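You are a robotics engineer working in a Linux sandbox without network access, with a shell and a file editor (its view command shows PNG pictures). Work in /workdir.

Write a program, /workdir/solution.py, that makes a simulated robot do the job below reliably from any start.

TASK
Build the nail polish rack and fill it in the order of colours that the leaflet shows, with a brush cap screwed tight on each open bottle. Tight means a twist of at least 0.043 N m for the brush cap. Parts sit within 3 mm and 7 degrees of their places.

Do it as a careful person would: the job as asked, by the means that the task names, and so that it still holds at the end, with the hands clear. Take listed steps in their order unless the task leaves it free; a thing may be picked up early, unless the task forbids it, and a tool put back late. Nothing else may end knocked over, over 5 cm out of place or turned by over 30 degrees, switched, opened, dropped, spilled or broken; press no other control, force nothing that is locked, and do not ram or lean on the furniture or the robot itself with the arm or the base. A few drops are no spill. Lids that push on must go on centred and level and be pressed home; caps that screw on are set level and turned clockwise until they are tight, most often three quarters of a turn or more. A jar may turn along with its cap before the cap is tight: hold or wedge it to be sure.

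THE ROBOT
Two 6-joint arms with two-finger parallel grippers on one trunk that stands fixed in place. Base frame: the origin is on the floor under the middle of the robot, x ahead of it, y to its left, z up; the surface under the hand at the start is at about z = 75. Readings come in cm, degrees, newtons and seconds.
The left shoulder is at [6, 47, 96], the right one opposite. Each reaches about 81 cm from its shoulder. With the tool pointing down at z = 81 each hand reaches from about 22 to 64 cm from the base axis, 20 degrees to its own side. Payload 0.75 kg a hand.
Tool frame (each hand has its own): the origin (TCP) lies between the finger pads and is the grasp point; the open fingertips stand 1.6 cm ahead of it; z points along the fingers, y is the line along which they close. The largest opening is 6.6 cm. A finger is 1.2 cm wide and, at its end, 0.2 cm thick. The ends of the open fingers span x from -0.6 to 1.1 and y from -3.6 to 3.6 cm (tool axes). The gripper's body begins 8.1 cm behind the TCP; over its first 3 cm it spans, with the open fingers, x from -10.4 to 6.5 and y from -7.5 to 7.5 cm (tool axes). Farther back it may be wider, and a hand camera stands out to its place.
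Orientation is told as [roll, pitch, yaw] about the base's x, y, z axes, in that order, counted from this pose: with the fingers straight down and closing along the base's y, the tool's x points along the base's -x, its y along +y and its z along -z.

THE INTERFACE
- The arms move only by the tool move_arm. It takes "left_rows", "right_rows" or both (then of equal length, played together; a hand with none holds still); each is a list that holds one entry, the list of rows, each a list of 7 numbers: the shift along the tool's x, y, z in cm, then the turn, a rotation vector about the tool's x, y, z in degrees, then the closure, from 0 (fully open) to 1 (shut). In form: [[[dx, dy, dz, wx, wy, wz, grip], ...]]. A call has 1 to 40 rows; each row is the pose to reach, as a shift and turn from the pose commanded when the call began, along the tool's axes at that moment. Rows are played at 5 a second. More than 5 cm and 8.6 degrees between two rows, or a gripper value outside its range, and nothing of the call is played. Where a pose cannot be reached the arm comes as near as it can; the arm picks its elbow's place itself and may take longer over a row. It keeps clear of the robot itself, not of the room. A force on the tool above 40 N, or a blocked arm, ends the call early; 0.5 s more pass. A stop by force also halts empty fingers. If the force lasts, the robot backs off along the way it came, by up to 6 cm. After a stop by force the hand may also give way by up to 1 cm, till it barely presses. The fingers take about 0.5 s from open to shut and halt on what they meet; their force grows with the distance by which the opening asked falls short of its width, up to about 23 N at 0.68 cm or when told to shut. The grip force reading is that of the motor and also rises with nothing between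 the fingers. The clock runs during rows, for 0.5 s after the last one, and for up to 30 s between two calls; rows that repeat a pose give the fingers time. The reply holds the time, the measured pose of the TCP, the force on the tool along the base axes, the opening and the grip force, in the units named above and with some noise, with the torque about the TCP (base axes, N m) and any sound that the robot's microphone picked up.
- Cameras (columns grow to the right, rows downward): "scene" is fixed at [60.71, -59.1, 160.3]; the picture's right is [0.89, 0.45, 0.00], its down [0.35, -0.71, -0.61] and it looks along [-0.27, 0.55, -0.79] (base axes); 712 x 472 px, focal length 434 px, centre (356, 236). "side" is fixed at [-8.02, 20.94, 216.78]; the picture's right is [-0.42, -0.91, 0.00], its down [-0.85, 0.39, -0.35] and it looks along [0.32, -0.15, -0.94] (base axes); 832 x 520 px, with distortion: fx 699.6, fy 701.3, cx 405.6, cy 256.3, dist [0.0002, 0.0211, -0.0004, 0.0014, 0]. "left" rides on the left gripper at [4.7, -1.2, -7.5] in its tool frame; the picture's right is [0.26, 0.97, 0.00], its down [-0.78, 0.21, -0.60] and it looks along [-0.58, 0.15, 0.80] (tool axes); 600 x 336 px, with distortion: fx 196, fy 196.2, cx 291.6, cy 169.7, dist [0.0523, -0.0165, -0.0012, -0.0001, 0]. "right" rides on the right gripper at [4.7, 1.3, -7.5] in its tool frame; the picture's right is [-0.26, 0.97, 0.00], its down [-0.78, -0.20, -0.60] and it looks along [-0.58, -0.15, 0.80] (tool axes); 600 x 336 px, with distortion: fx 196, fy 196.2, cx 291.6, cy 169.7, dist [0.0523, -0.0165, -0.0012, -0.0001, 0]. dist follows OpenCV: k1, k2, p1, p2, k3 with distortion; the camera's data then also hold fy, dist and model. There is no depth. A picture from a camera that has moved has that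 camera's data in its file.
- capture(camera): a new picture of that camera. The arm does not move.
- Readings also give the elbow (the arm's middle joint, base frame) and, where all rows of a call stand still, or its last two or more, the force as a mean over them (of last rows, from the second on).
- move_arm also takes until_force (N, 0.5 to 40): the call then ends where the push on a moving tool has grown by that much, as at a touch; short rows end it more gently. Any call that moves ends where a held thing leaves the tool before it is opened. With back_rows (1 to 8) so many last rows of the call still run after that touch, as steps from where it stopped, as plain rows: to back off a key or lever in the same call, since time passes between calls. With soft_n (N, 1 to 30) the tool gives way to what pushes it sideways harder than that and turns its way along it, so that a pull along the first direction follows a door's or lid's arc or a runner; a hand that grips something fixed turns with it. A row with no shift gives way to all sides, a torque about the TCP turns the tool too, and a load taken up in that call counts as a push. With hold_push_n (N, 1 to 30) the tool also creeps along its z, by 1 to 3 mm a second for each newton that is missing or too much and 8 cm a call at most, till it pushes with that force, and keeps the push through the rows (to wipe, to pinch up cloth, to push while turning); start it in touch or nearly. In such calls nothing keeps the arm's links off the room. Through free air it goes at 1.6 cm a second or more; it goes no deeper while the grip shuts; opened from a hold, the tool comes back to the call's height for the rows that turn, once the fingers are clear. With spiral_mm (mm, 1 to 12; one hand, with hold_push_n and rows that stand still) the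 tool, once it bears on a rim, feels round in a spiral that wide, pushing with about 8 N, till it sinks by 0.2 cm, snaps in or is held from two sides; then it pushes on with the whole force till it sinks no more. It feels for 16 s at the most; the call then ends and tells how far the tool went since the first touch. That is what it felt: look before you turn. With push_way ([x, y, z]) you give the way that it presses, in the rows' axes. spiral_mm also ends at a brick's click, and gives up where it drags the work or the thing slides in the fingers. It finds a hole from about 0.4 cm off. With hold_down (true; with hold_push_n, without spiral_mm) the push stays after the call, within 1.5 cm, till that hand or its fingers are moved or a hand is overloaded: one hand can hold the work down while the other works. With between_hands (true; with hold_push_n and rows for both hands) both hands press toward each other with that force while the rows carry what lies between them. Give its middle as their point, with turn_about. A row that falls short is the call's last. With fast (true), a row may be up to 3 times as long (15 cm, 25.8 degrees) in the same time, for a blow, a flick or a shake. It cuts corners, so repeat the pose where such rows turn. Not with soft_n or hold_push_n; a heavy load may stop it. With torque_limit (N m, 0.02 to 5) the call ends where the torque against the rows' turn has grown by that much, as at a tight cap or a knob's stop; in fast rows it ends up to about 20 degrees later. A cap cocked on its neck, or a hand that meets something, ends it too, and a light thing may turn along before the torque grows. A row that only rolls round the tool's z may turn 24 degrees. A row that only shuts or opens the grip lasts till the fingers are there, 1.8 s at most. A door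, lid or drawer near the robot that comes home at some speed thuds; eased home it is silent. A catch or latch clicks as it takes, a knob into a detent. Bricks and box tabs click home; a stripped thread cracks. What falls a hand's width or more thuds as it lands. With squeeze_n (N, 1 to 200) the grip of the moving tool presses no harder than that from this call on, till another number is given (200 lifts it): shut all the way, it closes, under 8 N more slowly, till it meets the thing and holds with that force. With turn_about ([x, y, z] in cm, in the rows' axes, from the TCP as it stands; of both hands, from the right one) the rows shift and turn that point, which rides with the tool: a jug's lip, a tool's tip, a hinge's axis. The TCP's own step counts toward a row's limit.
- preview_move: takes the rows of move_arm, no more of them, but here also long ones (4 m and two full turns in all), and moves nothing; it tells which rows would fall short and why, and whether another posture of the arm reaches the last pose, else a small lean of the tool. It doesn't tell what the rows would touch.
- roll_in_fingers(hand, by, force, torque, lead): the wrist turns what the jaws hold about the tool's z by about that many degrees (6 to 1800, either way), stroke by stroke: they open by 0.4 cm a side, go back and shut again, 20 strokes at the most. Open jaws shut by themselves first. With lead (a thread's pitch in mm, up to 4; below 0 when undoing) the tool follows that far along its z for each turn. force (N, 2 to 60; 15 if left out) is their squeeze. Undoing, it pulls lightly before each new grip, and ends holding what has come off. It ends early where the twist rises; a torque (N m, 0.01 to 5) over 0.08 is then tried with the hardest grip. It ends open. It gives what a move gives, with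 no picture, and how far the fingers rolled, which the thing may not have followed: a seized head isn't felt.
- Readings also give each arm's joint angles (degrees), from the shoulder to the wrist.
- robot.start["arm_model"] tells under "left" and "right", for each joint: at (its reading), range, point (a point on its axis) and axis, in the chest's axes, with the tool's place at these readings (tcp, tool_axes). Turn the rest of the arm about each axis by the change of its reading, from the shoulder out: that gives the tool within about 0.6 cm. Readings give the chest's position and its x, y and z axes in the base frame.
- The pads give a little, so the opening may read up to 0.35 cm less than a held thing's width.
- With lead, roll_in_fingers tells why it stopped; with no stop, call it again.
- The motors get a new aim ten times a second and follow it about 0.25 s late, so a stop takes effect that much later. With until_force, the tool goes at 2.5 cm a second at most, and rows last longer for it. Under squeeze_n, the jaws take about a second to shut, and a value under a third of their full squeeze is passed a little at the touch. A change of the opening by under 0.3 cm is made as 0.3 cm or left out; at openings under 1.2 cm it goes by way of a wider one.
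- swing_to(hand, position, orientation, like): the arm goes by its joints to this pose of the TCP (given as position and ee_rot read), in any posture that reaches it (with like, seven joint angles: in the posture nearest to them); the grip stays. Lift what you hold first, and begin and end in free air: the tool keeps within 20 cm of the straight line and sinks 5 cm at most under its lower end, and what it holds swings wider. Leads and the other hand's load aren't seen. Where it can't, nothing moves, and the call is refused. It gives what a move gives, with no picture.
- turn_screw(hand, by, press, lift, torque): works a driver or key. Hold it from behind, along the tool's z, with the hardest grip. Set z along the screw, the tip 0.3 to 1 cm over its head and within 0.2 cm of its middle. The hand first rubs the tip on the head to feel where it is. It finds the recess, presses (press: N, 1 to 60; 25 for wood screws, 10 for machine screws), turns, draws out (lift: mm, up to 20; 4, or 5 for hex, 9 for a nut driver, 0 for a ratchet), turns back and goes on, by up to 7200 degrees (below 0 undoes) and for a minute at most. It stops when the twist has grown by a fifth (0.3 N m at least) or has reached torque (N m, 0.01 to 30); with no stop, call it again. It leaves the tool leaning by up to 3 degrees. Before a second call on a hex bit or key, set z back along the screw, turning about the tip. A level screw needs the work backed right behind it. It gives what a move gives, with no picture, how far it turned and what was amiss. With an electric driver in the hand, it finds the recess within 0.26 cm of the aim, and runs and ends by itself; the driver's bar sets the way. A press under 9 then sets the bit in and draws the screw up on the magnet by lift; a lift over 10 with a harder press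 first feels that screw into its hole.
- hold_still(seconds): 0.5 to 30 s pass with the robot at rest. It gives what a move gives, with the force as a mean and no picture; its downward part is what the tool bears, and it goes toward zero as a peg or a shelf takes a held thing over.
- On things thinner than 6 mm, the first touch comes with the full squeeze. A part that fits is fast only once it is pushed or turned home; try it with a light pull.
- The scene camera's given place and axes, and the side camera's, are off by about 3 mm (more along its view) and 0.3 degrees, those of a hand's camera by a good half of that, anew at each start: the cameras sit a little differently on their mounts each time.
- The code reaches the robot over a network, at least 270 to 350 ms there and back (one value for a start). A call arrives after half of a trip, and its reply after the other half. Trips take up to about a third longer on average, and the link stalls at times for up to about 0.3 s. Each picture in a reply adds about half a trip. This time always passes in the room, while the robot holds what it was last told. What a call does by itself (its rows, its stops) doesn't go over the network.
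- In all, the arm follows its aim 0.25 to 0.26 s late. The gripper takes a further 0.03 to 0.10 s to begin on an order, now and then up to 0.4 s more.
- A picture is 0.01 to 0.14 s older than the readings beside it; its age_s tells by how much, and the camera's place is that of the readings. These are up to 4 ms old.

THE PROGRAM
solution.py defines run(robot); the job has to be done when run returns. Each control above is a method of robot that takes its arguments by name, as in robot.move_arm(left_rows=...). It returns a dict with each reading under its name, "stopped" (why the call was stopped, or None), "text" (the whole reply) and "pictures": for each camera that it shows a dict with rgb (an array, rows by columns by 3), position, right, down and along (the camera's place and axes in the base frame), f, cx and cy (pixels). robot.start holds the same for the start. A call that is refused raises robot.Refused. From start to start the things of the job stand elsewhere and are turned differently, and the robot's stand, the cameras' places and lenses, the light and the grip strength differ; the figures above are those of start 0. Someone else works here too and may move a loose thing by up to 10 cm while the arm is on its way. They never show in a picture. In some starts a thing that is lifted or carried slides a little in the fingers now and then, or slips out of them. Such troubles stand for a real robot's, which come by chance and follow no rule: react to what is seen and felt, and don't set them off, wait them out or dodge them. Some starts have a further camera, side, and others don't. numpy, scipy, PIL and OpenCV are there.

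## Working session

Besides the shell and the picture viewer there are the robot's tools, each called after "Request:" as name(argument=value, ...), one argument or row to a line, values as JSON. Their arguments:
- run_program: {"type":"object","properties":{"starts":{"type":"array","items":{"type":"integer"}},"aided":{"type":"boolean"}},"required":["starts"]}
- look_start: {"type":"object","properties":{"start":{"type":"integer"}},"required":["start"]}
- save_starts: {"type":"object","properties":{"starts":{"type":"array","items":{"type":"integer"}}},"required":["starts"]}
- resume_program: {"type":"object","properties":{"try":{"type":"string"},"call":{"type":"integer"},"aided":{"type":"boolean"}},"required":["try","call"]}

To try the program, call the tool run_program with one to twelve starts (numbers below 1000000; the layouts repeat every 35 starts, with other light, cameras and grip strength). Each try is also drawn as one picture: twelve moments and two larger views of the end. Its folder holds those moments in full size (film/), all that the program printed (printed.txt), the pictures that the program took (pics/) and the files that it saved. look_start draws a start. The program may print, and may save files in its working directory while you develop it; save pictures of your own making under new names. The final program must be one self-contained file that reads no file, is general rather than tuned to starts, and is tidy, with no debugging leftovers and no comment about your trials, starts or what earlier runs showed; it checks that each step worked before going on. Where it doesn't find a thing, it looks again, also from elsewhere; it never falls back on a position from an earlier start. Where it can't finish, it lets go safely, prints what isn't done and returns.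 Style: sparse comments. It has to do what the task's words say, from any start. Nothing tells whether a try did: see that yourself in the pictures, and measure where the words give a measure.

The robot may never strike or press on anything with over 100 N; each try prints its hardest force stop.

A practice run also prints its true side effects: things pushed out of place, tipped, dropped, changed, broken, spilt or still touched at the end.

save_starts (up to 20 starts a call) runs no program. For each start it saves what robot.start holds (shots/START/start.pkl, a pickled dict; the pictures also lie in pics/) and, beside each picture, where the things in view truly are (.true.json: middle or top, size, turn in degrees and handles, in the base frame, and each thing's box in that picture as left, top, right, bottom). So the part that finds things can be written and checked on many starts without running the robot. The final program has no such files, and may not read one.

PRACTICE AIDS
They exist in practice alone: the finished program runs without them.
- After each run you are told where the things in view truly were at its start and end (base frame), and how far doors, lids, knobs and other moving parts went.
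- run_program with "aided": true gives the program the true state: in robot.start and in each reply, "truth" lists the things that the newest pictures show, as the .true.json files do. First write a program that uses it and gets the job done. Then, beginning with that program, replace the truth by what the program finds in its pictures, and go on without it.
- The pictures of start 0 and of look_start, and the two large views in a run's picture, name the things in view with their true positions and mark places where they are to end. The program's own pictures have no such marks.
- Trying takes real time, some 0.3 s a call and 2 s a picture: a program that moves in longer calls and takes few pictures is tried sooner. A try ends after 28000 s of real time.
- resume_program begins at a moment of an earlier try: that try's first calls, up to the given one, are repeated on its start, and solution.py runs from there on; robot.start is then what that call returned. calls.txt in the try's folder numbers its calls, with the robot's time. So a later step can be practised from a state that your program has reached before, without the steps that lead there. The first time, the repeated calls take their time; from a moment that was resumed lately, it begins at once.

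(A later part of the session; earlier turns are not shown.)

```bash
cd /workdir && cat parts/f_arm.py parts/g_world.py
```

```text
# ---------------------------------------------------------------- arms

# Spreads of an arm's errors: its mount, its joints' zeros, their give under weight, and the tool on the wrist.
ARM_SPREAD = [0.5, 0.5, 0.5, 0.5, 0.5, 0.5, 1.5, 1.8, 1.8, 1.8, 1.8, 1.0,
              0, 0.12, 0.15, 0.5, 0.5, 0, 0.3, 0.3, 0.3, 1.8, 1.8, 1.8]
WANDER = np.array([0.05, 0.05, 0.05, 0.15, 0.15, 0.15])
NOT_WORTH_TURNING = np.array([0.04, 0.05, 0.07, 0.14, 0.1, 0.25])
GIVE = np.array([1.33, 0.216, 0.252, 5.5, 1.55, 5.5])  # degrees for each N m


class Play:
    """The band in which friction lets each joint rest off its command. Its width is learnt on the way."""

    SCATTER = np.array([0.1, 0.12, 0.15, 0.16, 0.15, 0.22])

    def __init__(self):
        self.scale = np.ones(6)
        self.P = np.tile(np.diag([1.0, 0.2 ** 2]), (6, 1, 1))

    def band(self, q):
        load = weight_torques(q)
        half = np.array([0.15, 0.05, 0.1, 0.1, 0.17, 0.15]) + np.array([0, 0.17, 0.07, 0, 0, 0]) * np.abs(load)
        return np.array([0, 0.17, 0.1, 2.0, 0.8, 0]) * load, half * self.scale

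    def command(self, q, sense):
        middle, half = self.band(q)
        return q - middle + sense * half

    def loosen(self, way):
        self.P[:, 0, 0] += min(way, 60) * 0.05 ** 2
        self.P[:, 1, 1] = np.minimum(self.P[:, 1, 1] + way * 0.006 ** 2, 0.2 ** 2)

    def learn(self, q, command, sense):
        """The command, corrected by where the joints that were driven have come to rest."""
        H = np.c_[np.ones(6), -sense * self.band(q)[1] / self.scale] * np.abs(sense)[:, None]
        PH = np.einsum('jab,jb->ja', self.P, H)
        gain = PH / (dots(H, PH) + self.SCATTER ** 2)[:, None]
        step = gain * (self.command(q, sense) - command)[:, None]
        self.P -= gain[:, :, None] * PH[:, None]
        self.scale = np.clip(self.scale + step[:, 1], 0.5, 1.8)
        return command + step[:, 0]


class Stance:
    """One reading of an arm."""

    def __init__(self, arm, T, joints):
        T = shift(-SHOULDER[arm.name]) @ T
        exact = inverse(T)
        self.q = exact if exact is not None and np.abs(exact - joints).max() < 1.5 else joints
        self.rest = inv(forward(self.q)) @ T
        self.load = weight_torques(self.q)


class Arm:
    def __init__(self, robot, known, name):
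        self.robot, self.known, self.name = robot, known, name
        self.part = known.block(ARM_SPREAD)
        self.wander_part = known.block(WANDER)
        self.eye_part = known.block([0.17, 0.17, 0.2, 0.2, 0.2, 0.2])
        self.stance = self.held = self.view = self.other = self.white = None
        self.read(robot.start)
        self.eye = inv(self.reading) @ View(robot.start['pictures'][name]).given
        self.play, self.command, self.sense, self.grip = Play(), self.q.copy(), np.zeros(6), 0.0

    def read(self, reply):
        def value(key):
            return reply[f'{self.name}_{key}']
        side = -1 if self.name == 'left' else 1
        self.joints = np.array(value('joint angles'))[[0, 1, 3, 4, 5, 6]] * (side, 1, 1, side, 1, side)
        self.width = value('grip_width')
        roll, pitch, yaw = value('ee_rot')
        self.observe(pose(rz(yaw) @ ry(pitch) @ rx(roll) @ FINGERS_DOWN, value('position')))
        return reply

    def observe(self, reading):
        if self.stance:
            far, turned = gap(self.reading, reading)
            self.known.fade(self.wander_part, np.exp(-far / 25 - turned / 60 - 0.002), WANDER)
        self.reading, self.stance = reading, Stance(self, reading, self.joints)

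    @property
    def q(self):
        return self.stance.q

    @property
    def T(self):
        return self.pose_at(self.stance)

    @property
    def mount(self):
        return shift(SHOULDER[self.name]) @ twist(self.known.x[self.part][:6])

    def true_joints(self, q, load):
        errors = self.known.x[self.part]
        return q + errors[6:12] + errors[12:18] * load

    def tool(self, now=True):
        return twist(self.known.x[self.part][18:] + self.known.x[self.wander_part] * now)

    def pose_at(self, stance):
        return self.mount @ forward(self.true_joints(stance.q, stance.load)) @ stance.rest @ self.tool(stance is self.stance)

    def pose_of(self, q):
        return self.mount @ forward(self.true_joints(q, weight_torques(q))) @ self.tool()

    def jacobian(self, stance=None):
        stance = stance or self.stance
        T, mount = self.pose_at(stance), self.mount
        _, axes, points = links(self.true_joints(stance.q, stance.load))
        axes = axes @ mount[:3, :3].T
        joints = np.hstack([cross(apply(mount, points), axes) * RAD, axes]).T
        J = self.known.own(self.wander_part, T) * (stance is self.stance)
        J[:, self.part] = np.hstack([adjoint(mount), joints, joints * stance.load, adjoint(T)])
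        return J

    def solve(self, T, exact=True):
        """Joint readings at which the tool truly stands at T, or None."""
        true = inverse(inv(self.mount) @ T @ inv(self.tool()))
        if true is None:
            return None
        q = true - self.known.x[self.part][6:12]
        if exact:
            q = q - self.known.x[self.part][12:18] * weight_torques(q)
        return q

    def look(self):
        self.view = View(self.robot.capture(camera=self.name)['pictures'][self.name], self)
        return self.view

    def send(self, commands, grips=None, **options):
        """Play joint commands as rows."""
        rows, back = [], inv(forward(self.command))
        for k, command in enumerate(commands):
            self.grip = self.grip if grips is None else float(grips[min(k, len(grips) - 1)])
            rows.append([*map(float, untwist(back @ forward(command))), self.grip])
        reply = self.robot.move_arm(**{f'{self.name}_rows': [rows]}, **options)
        self.read(reply)
        self.other.read(reply)
        self.command = np.array(commands[-1])
        return reply

    def commands_for(self, path, bias=0.0):
        """Commands that make up for friction along a path of joint angles, in steps that a row allows."""
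        commands, at, self.sense = [self.command], self.q, np.zeros(6)
        ahead = np.array([*path[2:], path[-1], path[-1]])[:len(path)]
        bias = np.broadcast_to(bias, (len(path), 6))
        for q, soon, extra in zip([at, *path], [ahead[0], *ahead], [bias[0], *bias]):
            turning = np.abs(soon - at) > NOT_WORTH_TURNING
            self.sense = np.where(turning, np.sign(soon - at), self.sense)
            at = np.where((q - at) * self.sense > 0, q, at)
            lead = 0.8 if len(commands) == 1 else 1
            last, command = commands[-1], self.play.command(at, lead * self.sense) + extra
            far, turned = gap(forward(last), forward(command))
            count = int(max(far / 4.6, turned / 7.9, np.abs(command - last).max() / 14)) + 1
            commands += [last + (command - last) * (k + 1) / count for k in range(count)]
        return commands[1:]

    def follow(self, path, free=True, bias=0.0, **options):
        start = self.reading
        commands = self.commands_for(path, bias)
        for k in range(0, len(commands), 40):
            reply = self.send(commands[k:k + 40], **options)
            if reply['stopped']:
                self.command = self.play.command(self.q, 0)
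                self.play.P[:, 0, 0] = 1
                return reply
        far, turned = gap(start, self.reading)
        self.play.loosen(far + turned / 3)
        if free:
            self.command = self.play.learn(self.q, self.command, self.sense)
        return reply

    def sweep(self, stops, speed=1.0):
        """Go through these joint angles, easing in and out."""
        stops = np.array([self.q, *stops])
        rows = [0.0]
        for a, b in zip(stops, stops[1:]):
            poses = [forward(a + (b - a) * s) for s in np.linspace(0, 1, 5)]
            rows.append(rows[-1] + 1e-3 + 4 * max(max(np.divide(gap(A, B), (4.2, 7.4))) for A, B in zip(poses, poses[1:])))
        count = int(rows[-1] / speed) + 3
        pace = np.minimum(1, np.minimum(np.arange(1, count + 1) / 2.0, np.arange(count, 0, -1) ** 1.5 / 5.0))
        along = np.cumsum(pace) / pace.sum() * rows[-1]
        return self.follow(np.array([np.interp(along, rows, stops[:, j]) for j in range(6)]).T)

    def path_to(self, T, shares):
        start = self.T
        path = [self.solve(between(start, T, s)) for s in shares]
        if any(q is None for q in path):
            raise Failed('a pose is out of reach')
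        return path

    def line(self, T, step=1.0, **options):
        """Go straight to T."""
        far, turned = gap(self.T, T)
        count = int(max(far / step, turned / (3 * step))) + 2
        return self.follow(self.path_to(T, 1 - (1 - np.arange(1, count + 1) / count) ** 1.6), **options)

    def press(self, T, point, force, sway=0.0, twirl=0.0):
        """Go to T and bear down on a point, in such a way that the soft joints do not push it aside.
        Meanwhile these joints can sway the point (cm) and twirl the tool about the upright (degrees)."""
        _, axes, points = links(self.q)
        moves = cross(axes, point - apply(self.mount, points))
        bias = -GIVE * moves[:, 2] * force / 100
        if not sway:
            return self.line(T, 0.3, free=False, bias=bias)
        soft = GIVE > 1
        J = np.hstack([moves * RAD, axes * (0.03, 0.03, 0.1)]).T * soft
        time = np.arange(1, 17)
        size = np.sin(np.minimum(time / 15, 1) * np.pi) ** 0.5
        wanted = np.zeros((16, 6))
        wanted[:, 0], wanted[:, 1], wanted[:, 5] = sway * np.cos(time), sway * np.sin(time), 0.1 * twirl * np.sin(1.45 * time)
        bias = bias + size[:, None] * wanted @ J @ np.linalg.inv(J.T @ J + 0.05 ** 2 * np.eye(6))
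        return self.follow(self.path_to(T, np.minimum(time / 13, 1)), False, bias)

    def miss(self, T, point=(0, 0, 0)):
        """How far a point of the tool is from where it would be with the tool at T (world axes)."""
        return apply(self.T, point) - apply(T, point)

    def trim(self, T, within=0.1, point=(0, 0, 0), tries=4, weights=(1, 1, 0.5)):
        for _ in range(tries):
            if norm(self.miss(T, point) * weights) < within and gap(self.T, T)[1] < 0.7:
                break
            self.line(T, 0.3)

    def open_to(self, width, **options):
        return self.send([self.command] * 2, [float(np.clip(1 - width / OPEN, 0, 1))], **options)


# ---------------------------------------------------------------- the room, and ways through it

ROOM = np.array([solid((15, 140), both(120), (TABLE - 20, TABLE)), solid((-40, 18), both(62), (70, 83.2))])
PARKED = {'left': np.array([8.0, -20, 115, 0, 80, 0]), 'right': np.array([-8.0, -20, 115, 0, 80, 0])}


def limb(a, b, radius):
    return pose(frame(b - a, UP + 0.01 * EY), a), np.array([rod(radius, (-radius, norm(b - a) + radius))])


def forearm_skin(arm, q):
    elbow, wrist = links(q)[2][2:4]
    middle = elbow + np.linspace(0, 1, 7)[:, None] * (wrist - elbow)
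    return apply(arm.mount, (middle[:, None] + 3.5 * np.vstack([np.eye(3), -np.eye(3)])).reshape(-1, 3))


def arm_skin(arm, q, tool_points):
    return np.vstack([apply(arm.pose_of(q), tool_points), forearm_skin(arm, q)])


def joint_room(q):
    """Degrees left to the nearest limit."""
    return -np.inf if q is None else min((q - JOINT_LOW).min(), (JOINT_HIGH - q).min())


class World:
    def __init__(self, robot):
        self.robot, self.known = robot, Filter()
        self.arms = {name: Arm(robot, self.known, name) for name in SHOULDER}
        self.things, self.fixtures, self.unseen = [], [(pose(), ROOM)], []
        left, right = self.arms.values()
        left.other, right.other = right, left

    def add(self, kind, shape, T, spread, colour=None):
        self.things.append(Thing(self.known, kind, shape, T, spread, colour))
        return self.things[-1]

    def all(self, kind):
        return [t for t in self.things if t.kind == kind]

    def other(self, arm):
        return next(a for a in self.arms.values() if a is not arm)

    def body_of(self, arm, stance=None, width=None):
        stance = stance or arm.stance
        shoulder, _, elbow, wrist = apply(arm.mount, links(stance.q)[2][:4])
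        return [(arm.pose_at(stance), gripper_solids(arm.width if width is None else width)),
                limb(shoulder, elbow, 4.5), limb(elbow, wrist, 3.5)]

    def obstacles(self, arm=None, without=()):
        placed = self.fixtures + self.unseen + [(t.T, t.shape.solids) for t in self.things if t not in without]
        return Solids(placed + (self.body_of(self.other(arm)) if arm else []))

    def blockers(self, view):
        placed = [(t.T, t.shape.solids) for t in self.things] + self.fixtures[1:]
        if view.arm is None or view.stance is view.arm.stance:
            placed += [part for arm in self.arms.values() if arm is not view.arm for part in self.body_of(arm)]
        return Solids(placed or self.fixtures)

    def raised(self, arm, q, height, back=0.0):
        T = arm.pose_of(q)
        home = unit((SHOULDER[arm.name] - T[:3, 3]) * (1, 1, 0))
        for inward in (0, 0.15, 0.4, 0.8, 1.5):
            found = arm.solve(shift(height * UP + (height * inward + back) * home) @ T)
            if joint_room(found) > -4:
                return found
        return q - np.array([0, 1.2 * height, 0, 0, 0, 0])

    def route(self, arm, goal):
        """Joint angles to go through so that the arm and what it holds stay clear of everything, or None."""
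        solids = self.obstacles(arm, [arm.held])
        points = gripper_skin(arm.width)[::2]
        if arm.held:
            points = np.vstack([points, apply(arm.held.local, arm.held.shape.skin)])

        def room(q):
            return solids.distance(arm_skin(arm, q, points), 3.0).min()

        ends = [(arm.pose_of(q)[:3, 3], min(room(q), 2.5) - 0.25) for q in (arm.q, goal)]

        def shortfall(a, b):
            far, turned = gap(forward(a), forward(b))
            worst = 0.0
            for s in np.linspace(0, 1, int(max(far / 1.5, turned / 8, np.abs(b - a).max() / 8)) + 3)[1:]:
                q = a + (b - a) * s
                at = arm.pose_of(q)[:3, 3]
                worst = max(worst, min(2.5, *(least + 0.25 * norm(at - p) for p, least in ends)) - room(q))
            return worst

        low, high = sorted(p[2] for p, _ in ends)
        best = (np.inf, None)
        levels = (low + 3, high + 3, high + 6, high + 10, high + 15, high + 22, high + 30)
        for back, level in [(0, None), *itertools.product((0, 8, 16), levels)]:
            stops = [arm.q, goal]
            if level is not None:
                stops[1:1] = [self.raised(arm, q, max(level - p[2], 0), back) for q, (p, _) in zip(stops, ends)]
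            worst = max(shortfall(a, b) for a, b in zip(stops, stops[1:]))
            if worst < best[0]:
                best = (worst, stops[1:])
            if worst == 0:
                break
        return best[1] if best[0] < 1.5 else None

    def go(self, arm, goal, speed=1.0):
        q = goal if goal.ndim == 1 else arm.solve(goal)
        if joint_room(q) < -5:
            raise Failed('a pose is out of reach')
        if np.abs(q - arm.q).max() < 0.3:
            return
        other = self.other(arm)
        stops = self.route(arm, q) if self.apart(arm, q) > 3 else None
        if stops is None and not self.parked(other):
            self.park(other)
        stops = stops or self.route(arm, q)
        if stops is None:
            raise Failed('there is no free way')
        if arm.sweep(stops, speed)['stopped']:
            raise Failed('the arm was stopped on its way')

    def apart(self, arm, q):
        """How far the arm would be from the other one."""
        return Solids(self.body_of(self.other(arm))).distance(arm_skin(arm, q, gripper_skin(arm.width)), 8).min()

    def parked(self, arm):
        return np.abs(arm.q - PARKED[arm.name]).max() < 6

    def park(self, arm):
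        if not self.parked(arm):
            stops = self.route(arm, PARKED[arm.name])
            if stops is None or arm.sweep(stops)['stopped']:
                raise Failed('an arm cannot be drawn back')

    def viewpoint(self, arm, solids, target, distance, direction, roll, room=3.0):
        """Joint angles that put the arm's camera at a distance and direction from a point, or None."""
        ray = -unit(np.asarray(direction, float))
        away = unit((target - SHOULDER[arm.name]) * (1, 1, 0))
        aim = frame(np.array([-0.4, -0.14 * np.sign(arm.eye[1, 3]), 1]), -EX)
        R = frame(ray, away + 0.3 * UP) @ rz(roll) @ aim.T
        q = arm.solve(pose(R, target - distance * ray - R @ arm.eye[:3, 3]))
        if joint_room(q) < 0 or solids.distance(arm_skin(arm, q, gripper_skin(arm.width)), room + 1).min() < room:
            return None
        return q

    def vantage(self, arm, thing, distances=(16, 22, 28), unlike=()):
        """Joint angles from which the arm's camera sees a thing well, and from another side than before."""
        middle = apply(thing.T, thing.shape.solids[:, :3].mean(0))
        solids, view = self.obstacles(arm, [arm.held]), copy.copy(arm.view)
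        blockers = Solids([(t.T, t.shape.solids) for t in self.things] + self.fixtures[1:] + self.body_of(self.other(arm)))
        view.arm, size = None, np.ptp(thing.shape.skin, axis=0).max()
        scale = np.repeat([1, 2 / size / RAD], 3) * 0.3

        def cost(q):
            view.given = arm.pose_of(q) @ arm.eye
            sight = Sight(view, thing.shape.edges[::2], inv(view.given) @ thing.T, blockers)
            if sight.count < 8:
                return np.inf
            J = sight.lay(np.zeros(6))[2] * scale
            left = np.trace(np.linalg.inv(np.eye(6) + J.T @ (J * sight.share[:, None]) * min(1, 40 / sight.count)))
            alike = sum(max(0, 1 - angle(view.given[:3, 3] - middle, p - middle) / 60) for p in unlike)
            return np.log(left) + 1.5 * alike + np.abs(q - arm.q).max() / 250

        found = [(cost(arm.q) - 0.4, arm.q)] if self.apart(arm, arm.q) > 3 else []
        for distance, around, up in itertools.product(distances, range(0, 360, 30), (15, 32, 50, 70)):
            direction = heading(around + up) + np.tan(up * RAD) * UP
            for roll in (0, 60, -60, 120, -120, 180):
                q = self.viewpoint(arm, solids, middle, distance, direction, roll)
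                if q is not None and self.apart(arm, q) > 4:
                    found.append((cost(q), q))
                    break
        return [q for value, q in sorted(found, key=lambda f: f[0]) if value < np.inf]

    def turn_to(self, arm, thing, **options):
        """Bring the arm's camera to see a thing, without making the other arm move."""
        for q in self.vantage(arm, thing, **options)[:4]:
            stops = [] if q is arm.q else self.route(arm, q)
            if stops is not None:
                return not stops or not arm.sweep(stops)['stopped']
        return False

    def find_fingers(self, arm, view):
        """Refine where the camera sits on the hand."""
        match = fit(self.known, arm, finger_edges(), [View.unmasked(view)])
        if match and match.support > 0.6:
            believe(self.known, match)
            view.mask_fingers()

    def track(self, thing, views, least=0.5):
        """Refine a thing's pose. True if it was found, False if it is not there, None if it is out of sight."""
        match = fit(self.known, thing, thing.shape.edges, views, self.blockers, thing.likeness)
        if match is None or match.total < 12:
            return None
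        found = match.support > least and match.surprise < 45
        log('     ', str(thing), 'b%.1f n%d s%.2f x%.0f' % (match.blur, match.total, match.support, match.surprise), '' if found else 'NO')  #dbg
        if found:
            believe(self.known, match)
        return found

    def settle(self, thing, guesses, spread, views, least=0.5):
        """Try a thing at several poses and keep the one that fits best. True if any does."""
        tried = []
        for T in guesses:
            thing.put(T, spread)
            match = fit(self.known, thing, thing.shape.edges, views, self.blockers, thing.likeness)
            if match and match.total > 12:
                tried.append((match.merit, T, match))
        _, T, match = max(tried, key=lambda t: t[0], default=(0, thing.T, None))
        thing.put(T, spread)
        log('     settle', str(thing), np.array([t[0] for t in tried]))  #dbg
        if match is None or match.support < least:
            return False
        believe(self.known, match)
        return True

    def fixed_views(self):
        names = [name for name in self.robot.start['pictures'] if name not in self.arms]
        return [View(self.robot.capture(camera=name)['pictures'][name]) for name in names]

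    def look(self, *arms):
        """New pictures, in which the base and the trays show where the cameras are."""
        views = [arm.look() for arm in arms]
        for mark in self.all('base') + self.all('tray'):
            self.track(mark, views, 0.6)
        return views
```

```bash
cd /workdir && cat parts/h_find.py parts/h_small.py parts/h_space.py parts/k_survey.py
```

```text
# ---------------------------------------------------------------- finding flat things

class Plan:
    """A square map of one level plane."""

    def __init__(self, middle, reach, z, cell):
        self.middle, self.z, self.cell, self.half = np.array(middle[:2], float), z, cell, int(reach / cell)
        steps = np.arange(-self.half, self.half + 1) * cell
        y, x = np.meshgrid(steps, steps)
        self.points = np.dstack([x + middle[0], y + middle[1], np.full_like(x, z)])

    def shown(self, view, image):
        """The image laid on the map, and how good the view of each cell is."""
        seen = apply(inv(view.T), self.points)
        uv = view.pixels(seen)
        far = np.linalg.norm(seen, axis=2)
        usable = view.shows(uv) & (seen[..., 2] > 0.45 * far)
        return view.sample(image, uv), usable * ((view.T[2, 3] - self.z) / far) ** 6 * (view.focal[0] / far) ** 2

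    def slopes(self, views, blur):
        total, weight = np.zeros(self.points.shape[:2] + (2,)), 1e-6
        for view in views:
            light, good = self.shown(view, np.log(view.image.mean(2) + 15))
            good = cv2.erode(good, np.ones((5, 5)))
            slopes = np.dstack(np.gradient(cv2.GaussianBlur(light, (0, 0), blur / self.cell)))
            total += np.clip(slopes * blur / self.cell / 0.08, -1, 1) * good[..., None]
            weight = weight + good
        return (total / weight[..., None]).astype(np.float32)


def scan(plan, slopes, rectangles, yaws, count=4):
    """Best places (score, pose) for a pattern of rectangles: x and y limits, how the inside compares, weight."""
    size, c = 2 * plan.half + 1, plan.half
    pad = int(max(np.abs([x + y for x, y, *_ in rectangles]).max(), 1) / plan.cell) + 2
    best, best_yaw = np.full((size, size), -np.inf, np.float32), np.zeros((size, size))
    total = sum(2 * (np.ptp(x) + np.ptp(y)) * w for x, y, _, w in rectangles) / plan.cell
    for yaw in yaws:
        R = rz(yaw)[:2, :2]
        back = np.c_[R.T, c - R.T @ (c, c)]
        turned = np.pad(cv2.warpAffine(slopes, back, (size, size), flags=cv2.WARP_INVERSE_MAP | cv2.INTER_LINEAR) @ R.astype(np.float32),
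                        ((pad, pad), (pad, pad), (0, 0)))
        sums = {False: (turned[..., 0].cumsum(1), turned[..., 1].cumsum(0))}
        sums[True] = (np.abs(turned[..., 0]).cumsum(1), np.abs(turned[..., 1]).cumsum(0))
        score = 0
        for x, y, sense, weight in rectangles:
            (x0, x1), (y0, y1) = (np.round(np.array(k) / plan.cell).astype(int) + pad for k in (x, y))
            across, along = sums[sense == EITHER]

            def at(image, i, j):
                return image[i:i + size, j:j + size]
            low = at(across, x0, y1) - at(across, x0, y0) + at(along, x1, y0) - at(along, x0, y0)
            high = at(across, x1, y1) - at(across, x1, y0) + at(along, x1, y1) - at(along, x0, y1)
            score = score + weight * (low + high if sense == EITHER else sense * (low - high))
        score = cv2.warpAffine(np.float32(score / total), back, (size, size))
        best_yaw[score > best] = yaw
        best = np.maximum(best, score)
    found = []
    for _ in range(count):
        i, j = np.unravel_index(best.argmax(), best.shape)
        found.append((float(best[i, j]), pose(rz(best_yaw[i, j]), plan.points[i, j])))
        cv2.circle(best, (int(j), int(i)), int(2.5 / plan.cell), -np.inf, -1)
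    return found


BASE_PATTERN = [((s - 0.6, s + 0.6), SLOT_Y, DARKER, 1.0) for s in both(SLOT_X)] + [(both(10), both(8.8), EITHER, 0.3)]
TRAY_PATTERN = [(both(TRAY_HALF[0]), both(TRAY_HALF[1]), DARKER, 1.0)]
TIER_PATTERN = [((c - 1.4, c + 1.4), both(1.4), DARKER, 1.0) for c in (-POCKET_PITCH, 0, POCKET_PITCH)]
TIER_PATTERN += [((c - 0.4, c + 0.4), both(0.85), DARKER, 1.0) for c in both(SLOT_X)] + [(both(9.4), both(2.1), BRIGHTER, 0.5)]


# ---------------------------------------------------------------- finding bottles and caps

def patch(middle, x, y, step, z=TRAY_TOP + 1):
    steps = [np.arange(low, high + 0.01, step) for low, high in (x, y)]
    return np.dstack([*np.meshgrid(middle[0] + steps[0], middle[1] + steps[1], indexing='ij'), np.full([len(s) for s in steps], z)])


def learn_white(world, arm, views, middle):
    """The colour of the bare table in this arm's camera."""
    solids = Solids([(t.T, t.shape.solids) for t in world.things])
    points = patch(middle, (-18, 17), (-45, 45), 1.5, TABLE).reshape(-1, 3)
    points, colours = points[solids.distance(points) > 1.5], []
    for view in views:
        at, _, shown = view.spots(points)
        colours.append(view.rgb[at][shown & ~solids.hide(view.T[:3, 3], points)])
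    arm.white = np.median(np.vstack(colours), 0).astype(np.float32)


def ground(world, points):
    """Height of the table, or of the tray or base on it, under each point."""
    height = np.full(points.shape[:-1], TABLE)
    for thing in world.all('tray') + world.all('base'):
        plate = thing.shape.solids[0]
        inside = (np.abs((points - thing.at) @ thing.T[:3, :2]) < plate[3:5] - 0.1).all(-1)
        height[inside] = TABLE + 2 * plate[5]
    return height


def blobs(world, views, grid, free, worth, count):
    """Points of a level grid that have the wanted colour from all sides, best first."""
    total, weight = 0, 0.3
    points = grid.reshape(-1, 3)
    for view in views:
        at, far, shown = view.spots(points)
        value = worth[view.tones[at]]
        doubtful = shown & (cv2.dilate((value > 0.3).astype(np.uint8).reshape(grid.shape[:2]), np.ones((3, 3))).ravel() > 0)
        if doubtful.any():
            shown[doubtful] = ~world.blockers(view).hide(view.T[:3, 3], points[doubtful])
        good = shown * np.clip(25 / far, 0, 1.3) ** 2
        total, weight = total + good * np.maximum(value, -0.3), weight + good
    score = cv2.blur(np.float32(total / weight).reshape(grid.shape[:2]), (3, 3)) * free
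    found = []
    while len(found) < count and score.max() > 0.12:
        at = grid[np.unravel_index(score.argmax(), score.shape)]
        found.append((float(score.max()), at))
        score[np.linalg.norm(grid - at, axis=2) < 2.3] = 0
    return found


def best_views(world, views, point, count=8):
    """The views that show a point best, with their weights."""
    points = point + 0.9 * np.vstack([np.eye(3), -np.eye(3)[:2]])
    weights = []
    for view in views:
        _, far, shown = view.spots(points)
        weights.append((shown & ~world.blockers(view).hide(view.T[:3, 3], points, 1.5)).mean() ** 2 * min(25 / far[0], 1.5) ** 1.5)
    return [(views[k], weights[k]) for k in np.argsort(weights)[::-1][:count] if weights[k] > 0.1]


class Hunt:
    """Search for the pose in which a bottle or cap covers its own colours in all views."""

    def __init__(self, world, shape, worth, views):
        self.world, self.shape, self.worth, self.views = world, shape, worth, views
        self.middle = shape.solids[0, :3]
        parts = [skin_of(s * (1, 1, 1, 0.9, 0.9, 0.93, 0.9))[::2] for s in shape.solids]
        self.points, self.hull = np.vstack(parts) - self.middle, shape.skin[::3] - self.middle
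        self.paint = np.repeat(shape.paints, [len(p) for p in parts])
        self.weight = np.concatenate([np.full(len(p), (0.3, 1, 0.6)[k] / len(p)) for p, k in zip(parts, shape.paints)])

    def rested(self, R, at):
        hull = self.hull @ R.transpose(0, 2, 1) + at[:, None]
        return at + (ground(self.world, hull) - hull[..., 2]).max(1)[:, None] * UP

    def score(self, R, at):
        points, total = self.points @ R.transpose(0, 2, 1) + at[:, None], 0
        for view, weight in self.views:
            spots, _, shown = view.spots(points)
            total = total + weight * (self.worth[self.paint, view.tones[spots]] * shown) @ self.weight
        return total / (0.3 + sum(weight for _, weight in self.views))

    def run(self, near, turns):
        random = np.random.default_rng(2)
        spots = patch(near, both(0.8), both(0.8), 0.4).reshape(-1, 3)
        R, at = np.repeat(turns, len(spots), 0), np.tile(spots, (len(turns), 1))
        for size in (1, 0.7, 0.45, 0.25, 0):
            at = self.rested(R, at)
            score = self.score(R, at) - 0.03 * np.minimum(np.abs(R[:, 2]).sum(1) - 1, 0.3)
            best = np.argsort(-score)[:8]
            kept = np.tile(best, 20)
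            moves = random.standard_normal((len(kept), 6)) * size * (0.25, 0.25, 0, 9, 9, 12) * (np.arange(len(kept)) >= 8)[:, None]
            moves[1::2, 3:5] = 0
            R, at = Rotation.from_rotvec(moves[:, 3:] * RAD).as_matrix() @ R[kept], at[kept] + moves[:, :3]
        return float(score[best[0]]), pose(R[0], at[0]) @ shift(-self.middle)


NOWHERE = shift(0, 0, -100)
STANDING = np.array([rz(a) for a in range(0, 90, 15)])
LYING = [np.array([rz(a + b) @ ry(90) for a in (-30, -15, 0, 15, 30, 45)]) for b in SQUARE]


def pin_down(world, thing, views, near):
    """Fit a bottle or a cap near a point. Gives how well the colours agree."""
    views, worth, found = best_views(world, views, near), verdicts(thing.colour), []
    for shape in BOTTLE.values() if thing.kind == 'bottle' else [CAP]:
        hunt = Hunt(world, shape, worth, views)
        found += [(*hunt.run(near, turns), hunt) for turns in LYING + [STANDING] * (thing.kind == 'bottle')]
    found.sort(key=lambda f: -f[0])
    best, spread = (-np.inf, None, None, None), (0.2, 0.2, 0.2, 7, 7, 7)
    for score, T, hunt in found[:4]:
        if score > 0.6 * found[0][0] > 0:
            thing.shape = hunt.shape
            thing.put(T, spread)
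            match = fit(world.known, thing, thing.shape.edges, [v for v, _ in views[:6]], world.blockers, thing.likeness)
            if match:
                fitted = T @ twist(np.median(match.error.reshape(-1, 6), 0))
                score = hunt.score(fitted[None, :3, :3], apply(fitted, hunt.middle)[None])[0]
                best = max(best, (score + match.support, T, hunt.shape, match), key=lambda b: b[0])
    if best[3]:
        thing.shape = best[2]
        thing.put(best[1], spread)
        believe(world.known, best[3])
        log('     pinned', str(thing), np.array([f[0] for f in found[:4]]), best[0] - best[3].support, best[3].support)  #dbg
    return best[0]


def find_small(world, thing, views, grid):
    """Look for a bottle or a cap all over a grid. True if it was found."""
    thing.put(NOWHERE, np.ones(6))
    is_cap = thing.kind == 'cap'
    grid = grid - (0.7 * UP if is_cap else 0)
    solids = Solids([(t.T, t.shape.solids[t.kind in ('tray', 'base'):]) for t in world.things])
    free = (solids.distance(grid.reshape(-1, 3)).reshape(grid.shape[:2]) > 0.4) & (grid[..., 0] > world.edge - 0.5)
    for _, near in blobs(world, views, grid, free, verdicts(thing.colour)[2 if is_cap else 1], 3):
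        if pin_down(world, thing, views, near) > 0.75:
            return True
        thing.put(NOWHERE, np.ones(6))
    return False


# ---------------------------------------------------------------- the table and what else stands on it

def find_table_edge(world, views, middle):
    grid = patch(middle, (-30, -15), (-45, 45), 0.25, TABLE)[:, ::6]
    total, weight = 0, 1e-3
    for view in views:
        at, far, shown = view.spots(grid)
        good = shown * (view.T[0, 3] > grid[..., 0] - 3) / far ** 2
        total, weight = total + (good * PALETTE[view.tones[at], TONE['table']]).sum(1), weight + good.sum(1)
    share = total / weight
    return grid[np.argmin(np.cumsum(share - share[-12:].mean() / 2)), 0, 0]


def find_dryer(world, views, middle):
    """The one big white thing beside the bottles' tray."""
    grid = patch(middle, (-20, 36), (-72, -30), 1.0, TABLE + 5)
    total, weight = 0, 1e-3
    for view in views:
        at, far, shown = view.spots(grid)
        total, weight = total + shown * PALETTE[view.tones[at], TONE['white']] / far ** 2, weight + shown / far ** 2
    score = cv2.blur(np.float32(total / weight), (21, 19), borderType=cv2.BORDER_CONSTANT)
    near = grid[np.unravel_index(score.argmax(), score.shape)]
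    if score.max() > 0.4:
        guesses, spread = [flat(near[0], near[1] + y, TABLE, 0) for y in (0, -2)], (1.2, 1.5, 0.02, 0.03, 0.03, 3)
        world.settle(world.add('dryer', DRYER, guesses[0], spread), guesses, spread, views, 0.2)
    log('dryer', score.max(), near - middle, world.things[-1].at - middle, yaw_of(world.things[-1].T))  #dbg


def read_leaflet(world, leaflet, views):
    """The colour of each pocket (row, column) in the leaflet's view from above."""
    pockets = list(itertools.product((1, 0, -1), (-1, 0, 1)))
    ring = np.array([heading(a) / np.abs(heading(a)).max() for a in range(0, 360, 15)])
    squares = np.array([(MAP_MIDDLE + MAP_PITCH * (column, row, 0) + 0.42 * ring) for row, column in pockets])
    hues = 0
    for view in views:
        points = apply(leaflet.T, squares)
        _, far, shown = view.spots(points)
        facing = (view.T[:3, 3] - points) @ leaflet.T[:3, 2] / far
        weight = (shown * np.maximum(facing, 0) / far ** 2) ** 2
        hues = hues + np.dstack([view.sample(view.image, view.project(points)) / view.arm.white, np.ones_like(far)]) * weight[..., None]
    return pockets, hues.sum(1)[:, :3] / hues.sum(1)[:, 3:]


MAP_MIDDLE, MAP_PITCH = np.array([10.35, 5.35, 0]), np.array([1.85, 1.8, 0])


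# ---------------------------------------------------------------- the first look round

ON_TABLE = (1, 1, 0.02, 0.03, 0.03, 2)


def find_trays(world, views):
    plan = Plan((44, 0), 62, TRAY_TOP, 0.5)
    slopes = plan.slopes(views, 0.6)
    for name, side in (('left', 1), ('right', -1)):
        wanted = (plan.points[..., 1:2] * side > -2).astype(np.float32)
        guesses = [T for _, T in scan(plan, slopes * wanted, TRAY_PATTERN, range(-8, 9, 2), 2)]
        if not world.settle(world.add('tray', TRAY[name], guesses[0], ON_TABLE), guesses, ON_TABLE, views, 0.4):
            raise Lost(f'the {name} tray is not in sight')


def find_base(world, base, views, near, reach=26):
    plan = Plan(near, reach, TABLE + 2 * BASE_TOP, 0.25)
    found = scan(plan, plan.slopes(views, 0.3), BASE_PATTERN, range(0, 360, 4), 2)
    reverse = shift(0, 2 * ROW_Y, 0) @ pose(rz(180))
    guesses = [shift(0, 0, -BASE_TOP) @ T @ way for _, T in found for way in (pose(), reverse)]
    return world.settle(base, guesses, (0.6, 0.6, 0.02, 0.03, 0.03, 3), views)


def find_tiers(world, views, near, count):
    plan = Plan(near, 30, TRAY_TOP + 1.6, 0.2)
    spread = (0.3, 0.3, 0.3, 4, 4, 2)
    for score, T in scan(plan, plan.slopes(views, 0.25), TIER_PATTERN, range(0, 180, 3), 9):
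        T = shift(0, 0, -0.8) @ T
        tiers = world.all('tier')
        if len(tiers) < count and all(abs(apply(inv(t.T), T[:3, 3])[1]) > 3 or norm(t.at - T[:3, 3]) > 17 for t in tiers):
            log('tier', score, T[:3, 3])  #dbg
            if not world.settle(world.add('tier', TIER, T, spread), [T], spread, views):
                world.things.pop()


def find_sides(world, views, tray):
    spread = (0.4, 0.15, 0.1, 1, 1, 1)
    for x, y in HOLDERS:
        guesses = [tray.T @ flat(x, y, 4.5, yaw) for yaw in (-90, 90)]
        world.settle(world.add('side', SIDE, guesses[0], spread), guesses, spread, views, 0.35)


def glance(world, arm, q):
    world.go(arm, q)
    view = arm.look()
    log('view', arm.name, view.T[:3, 3], q.round())  #dbg
    for kind in ('base', 'tray', 'tier', 'side'):
        for mark in world.all(kind):
            world.track(mark, [view], 0.6)
    return view


def towards(arm, point):
    return unit((SHOULDER[arm.name] - point) * (1, 1, 0))


def learn_arm(world, arm, mark):
    """Look at one thing with the wrist turned in several ways."""
    views = []
    for distance, roll in ((32, 0), (32, 70), (30, 140), (28, -130), (28, -60)):
        solids = world.obstacles(arm)
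        for share, lean in itertools.product((1, 0.75), (0.5, 0.8, 0.2, 1.2)):
            q = world.viewpoint(arm, solids, mark.at, distance, UP + lean * towards(arm, mark.at), roll * share)
            if q is not None:
                views.append(glance(world, arm, q))
                if len(views) < 4:
                    world.find_fingers(arm, views[-1])
                break
    return views


def cover(world, arm, points, count, distance=25):
    """Pictures that between them show each of the points from several sides."""
    arm.open_to(OPEN)
    points = points.reshape(-1, 3)
    solids, view = world.obstacles(arm), copy.copy(arm.look())
    view.arm, options = None, []
    for target, lean, roll in itertools.product(points[::len(points) // 30 + 1], (0, 0.5), range(0, 360, 45)):
        q = world.viewpoint(arm, solids, target, distance, UP + lean * towards(arm, target), roll)
        if q is not None:
            view.given = arm.pose_of(q) @ arm.eye
            seen, ray = apply(inv(view.given), points), unit(points - view.given[:3, 3])
            far = np.linalg.norm(seen, axis=1)
            good = view.shows(view.pixels(seen)) * (seen[:, 2] > 0.55 * far) * (distance / far) ** 2 * -ray[:, 2]
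            options.append((q, good[:, None, None] * (np.eye(3) - ray[:, None] * ray[:, :, None])))
    known, chosen, views = np.tile(0.1 * np.eye(3), (len(points), 1, 1)), [], []
    for _ in range(min(count, len(options))):
        k = np.argmin([np.linalg.inv(known + more).trace(axis1=1, axis2=2).sum() for _, more in options])
        q, more = options.pop(k)
        known += more
        chosen.append(q)
    while chosen:
        views.append(glance(world, arm, chosen.pop(np.argmin([np.abs(q - arm.q).max() for q in chosen]))))
    return views


def face_leaflet(world, arm, leaflet):
    target, front = apply(leaflet.T, (*np.mean(MAP, 1), 0)), leaflet.T[:3, 2]
    solids, views = world.obstacles(arm), []
    for aside in (0.3, -0.3):
        for distance, rise, roll in itertools.product((17, 20, 24, 28), (0.3, 0.8, 1.5), (0, 180, 45, -45, 90, -90, 135, -135)):
            q = world.viewpoint(arm, solids, target, distance, front + rise * UP + aside * EY, roll, 2)
            if q is not None:
                views.append(glance(world, arm, q))
                break
    return views


def survey(world):
    """Find the rack's parts, and learn from them where the hands truly are."""
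    left, right = world.arms.values()
    for arm in (left, right):
        arm.sweep([world.raised(arm, arm.q, 6), PARKED[arm.name]])
    fixed = world.fixed_views()
    find_trays(world, fixed)
    trays = world.all('tray')
    middle = (trays[0].at + trays[1].at) / 2
    base = world.add('base', BASE, pose(), ON_TABLE)
    if not find_base(world, base, fixed, middle):
        raise Lost('the base is not in sight')
    world.unseen = [(shift(middle), np.array([solid((-25, 50), both(75), (0, 10))]))]
    leaflet = world.add('leaflet', LEAFLET, flat(middle[0] + 18.4, middle[1], TABLE + 0.4, -90) @ pose(rx(60)), (1, 1, 0.3, 0.5, 1, 1.5))
    views = {'left': learn_arm(world, left, base)}
    above = cover(world, left, patch(trays[0].at, (-18, 24), (-14, 16), 3), 5)
    find_tiers(world, above, trays[0].at, 3)
    views['left'] += above
    find_sides(world, views['left'], trays[0])
    world.park(left)
    views['right'] = learn_arm(world, right, base)
    world.track(leaflet, views['left'] + views['right'], 0.3)
    views['right'] += cover(world, right, patch(middle, (-21, 29), (-54, -2), 3), 12)
    views['right'] += face_leaflet(world, right, leaflet)
    world.park(right)
    return fixed, views
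```

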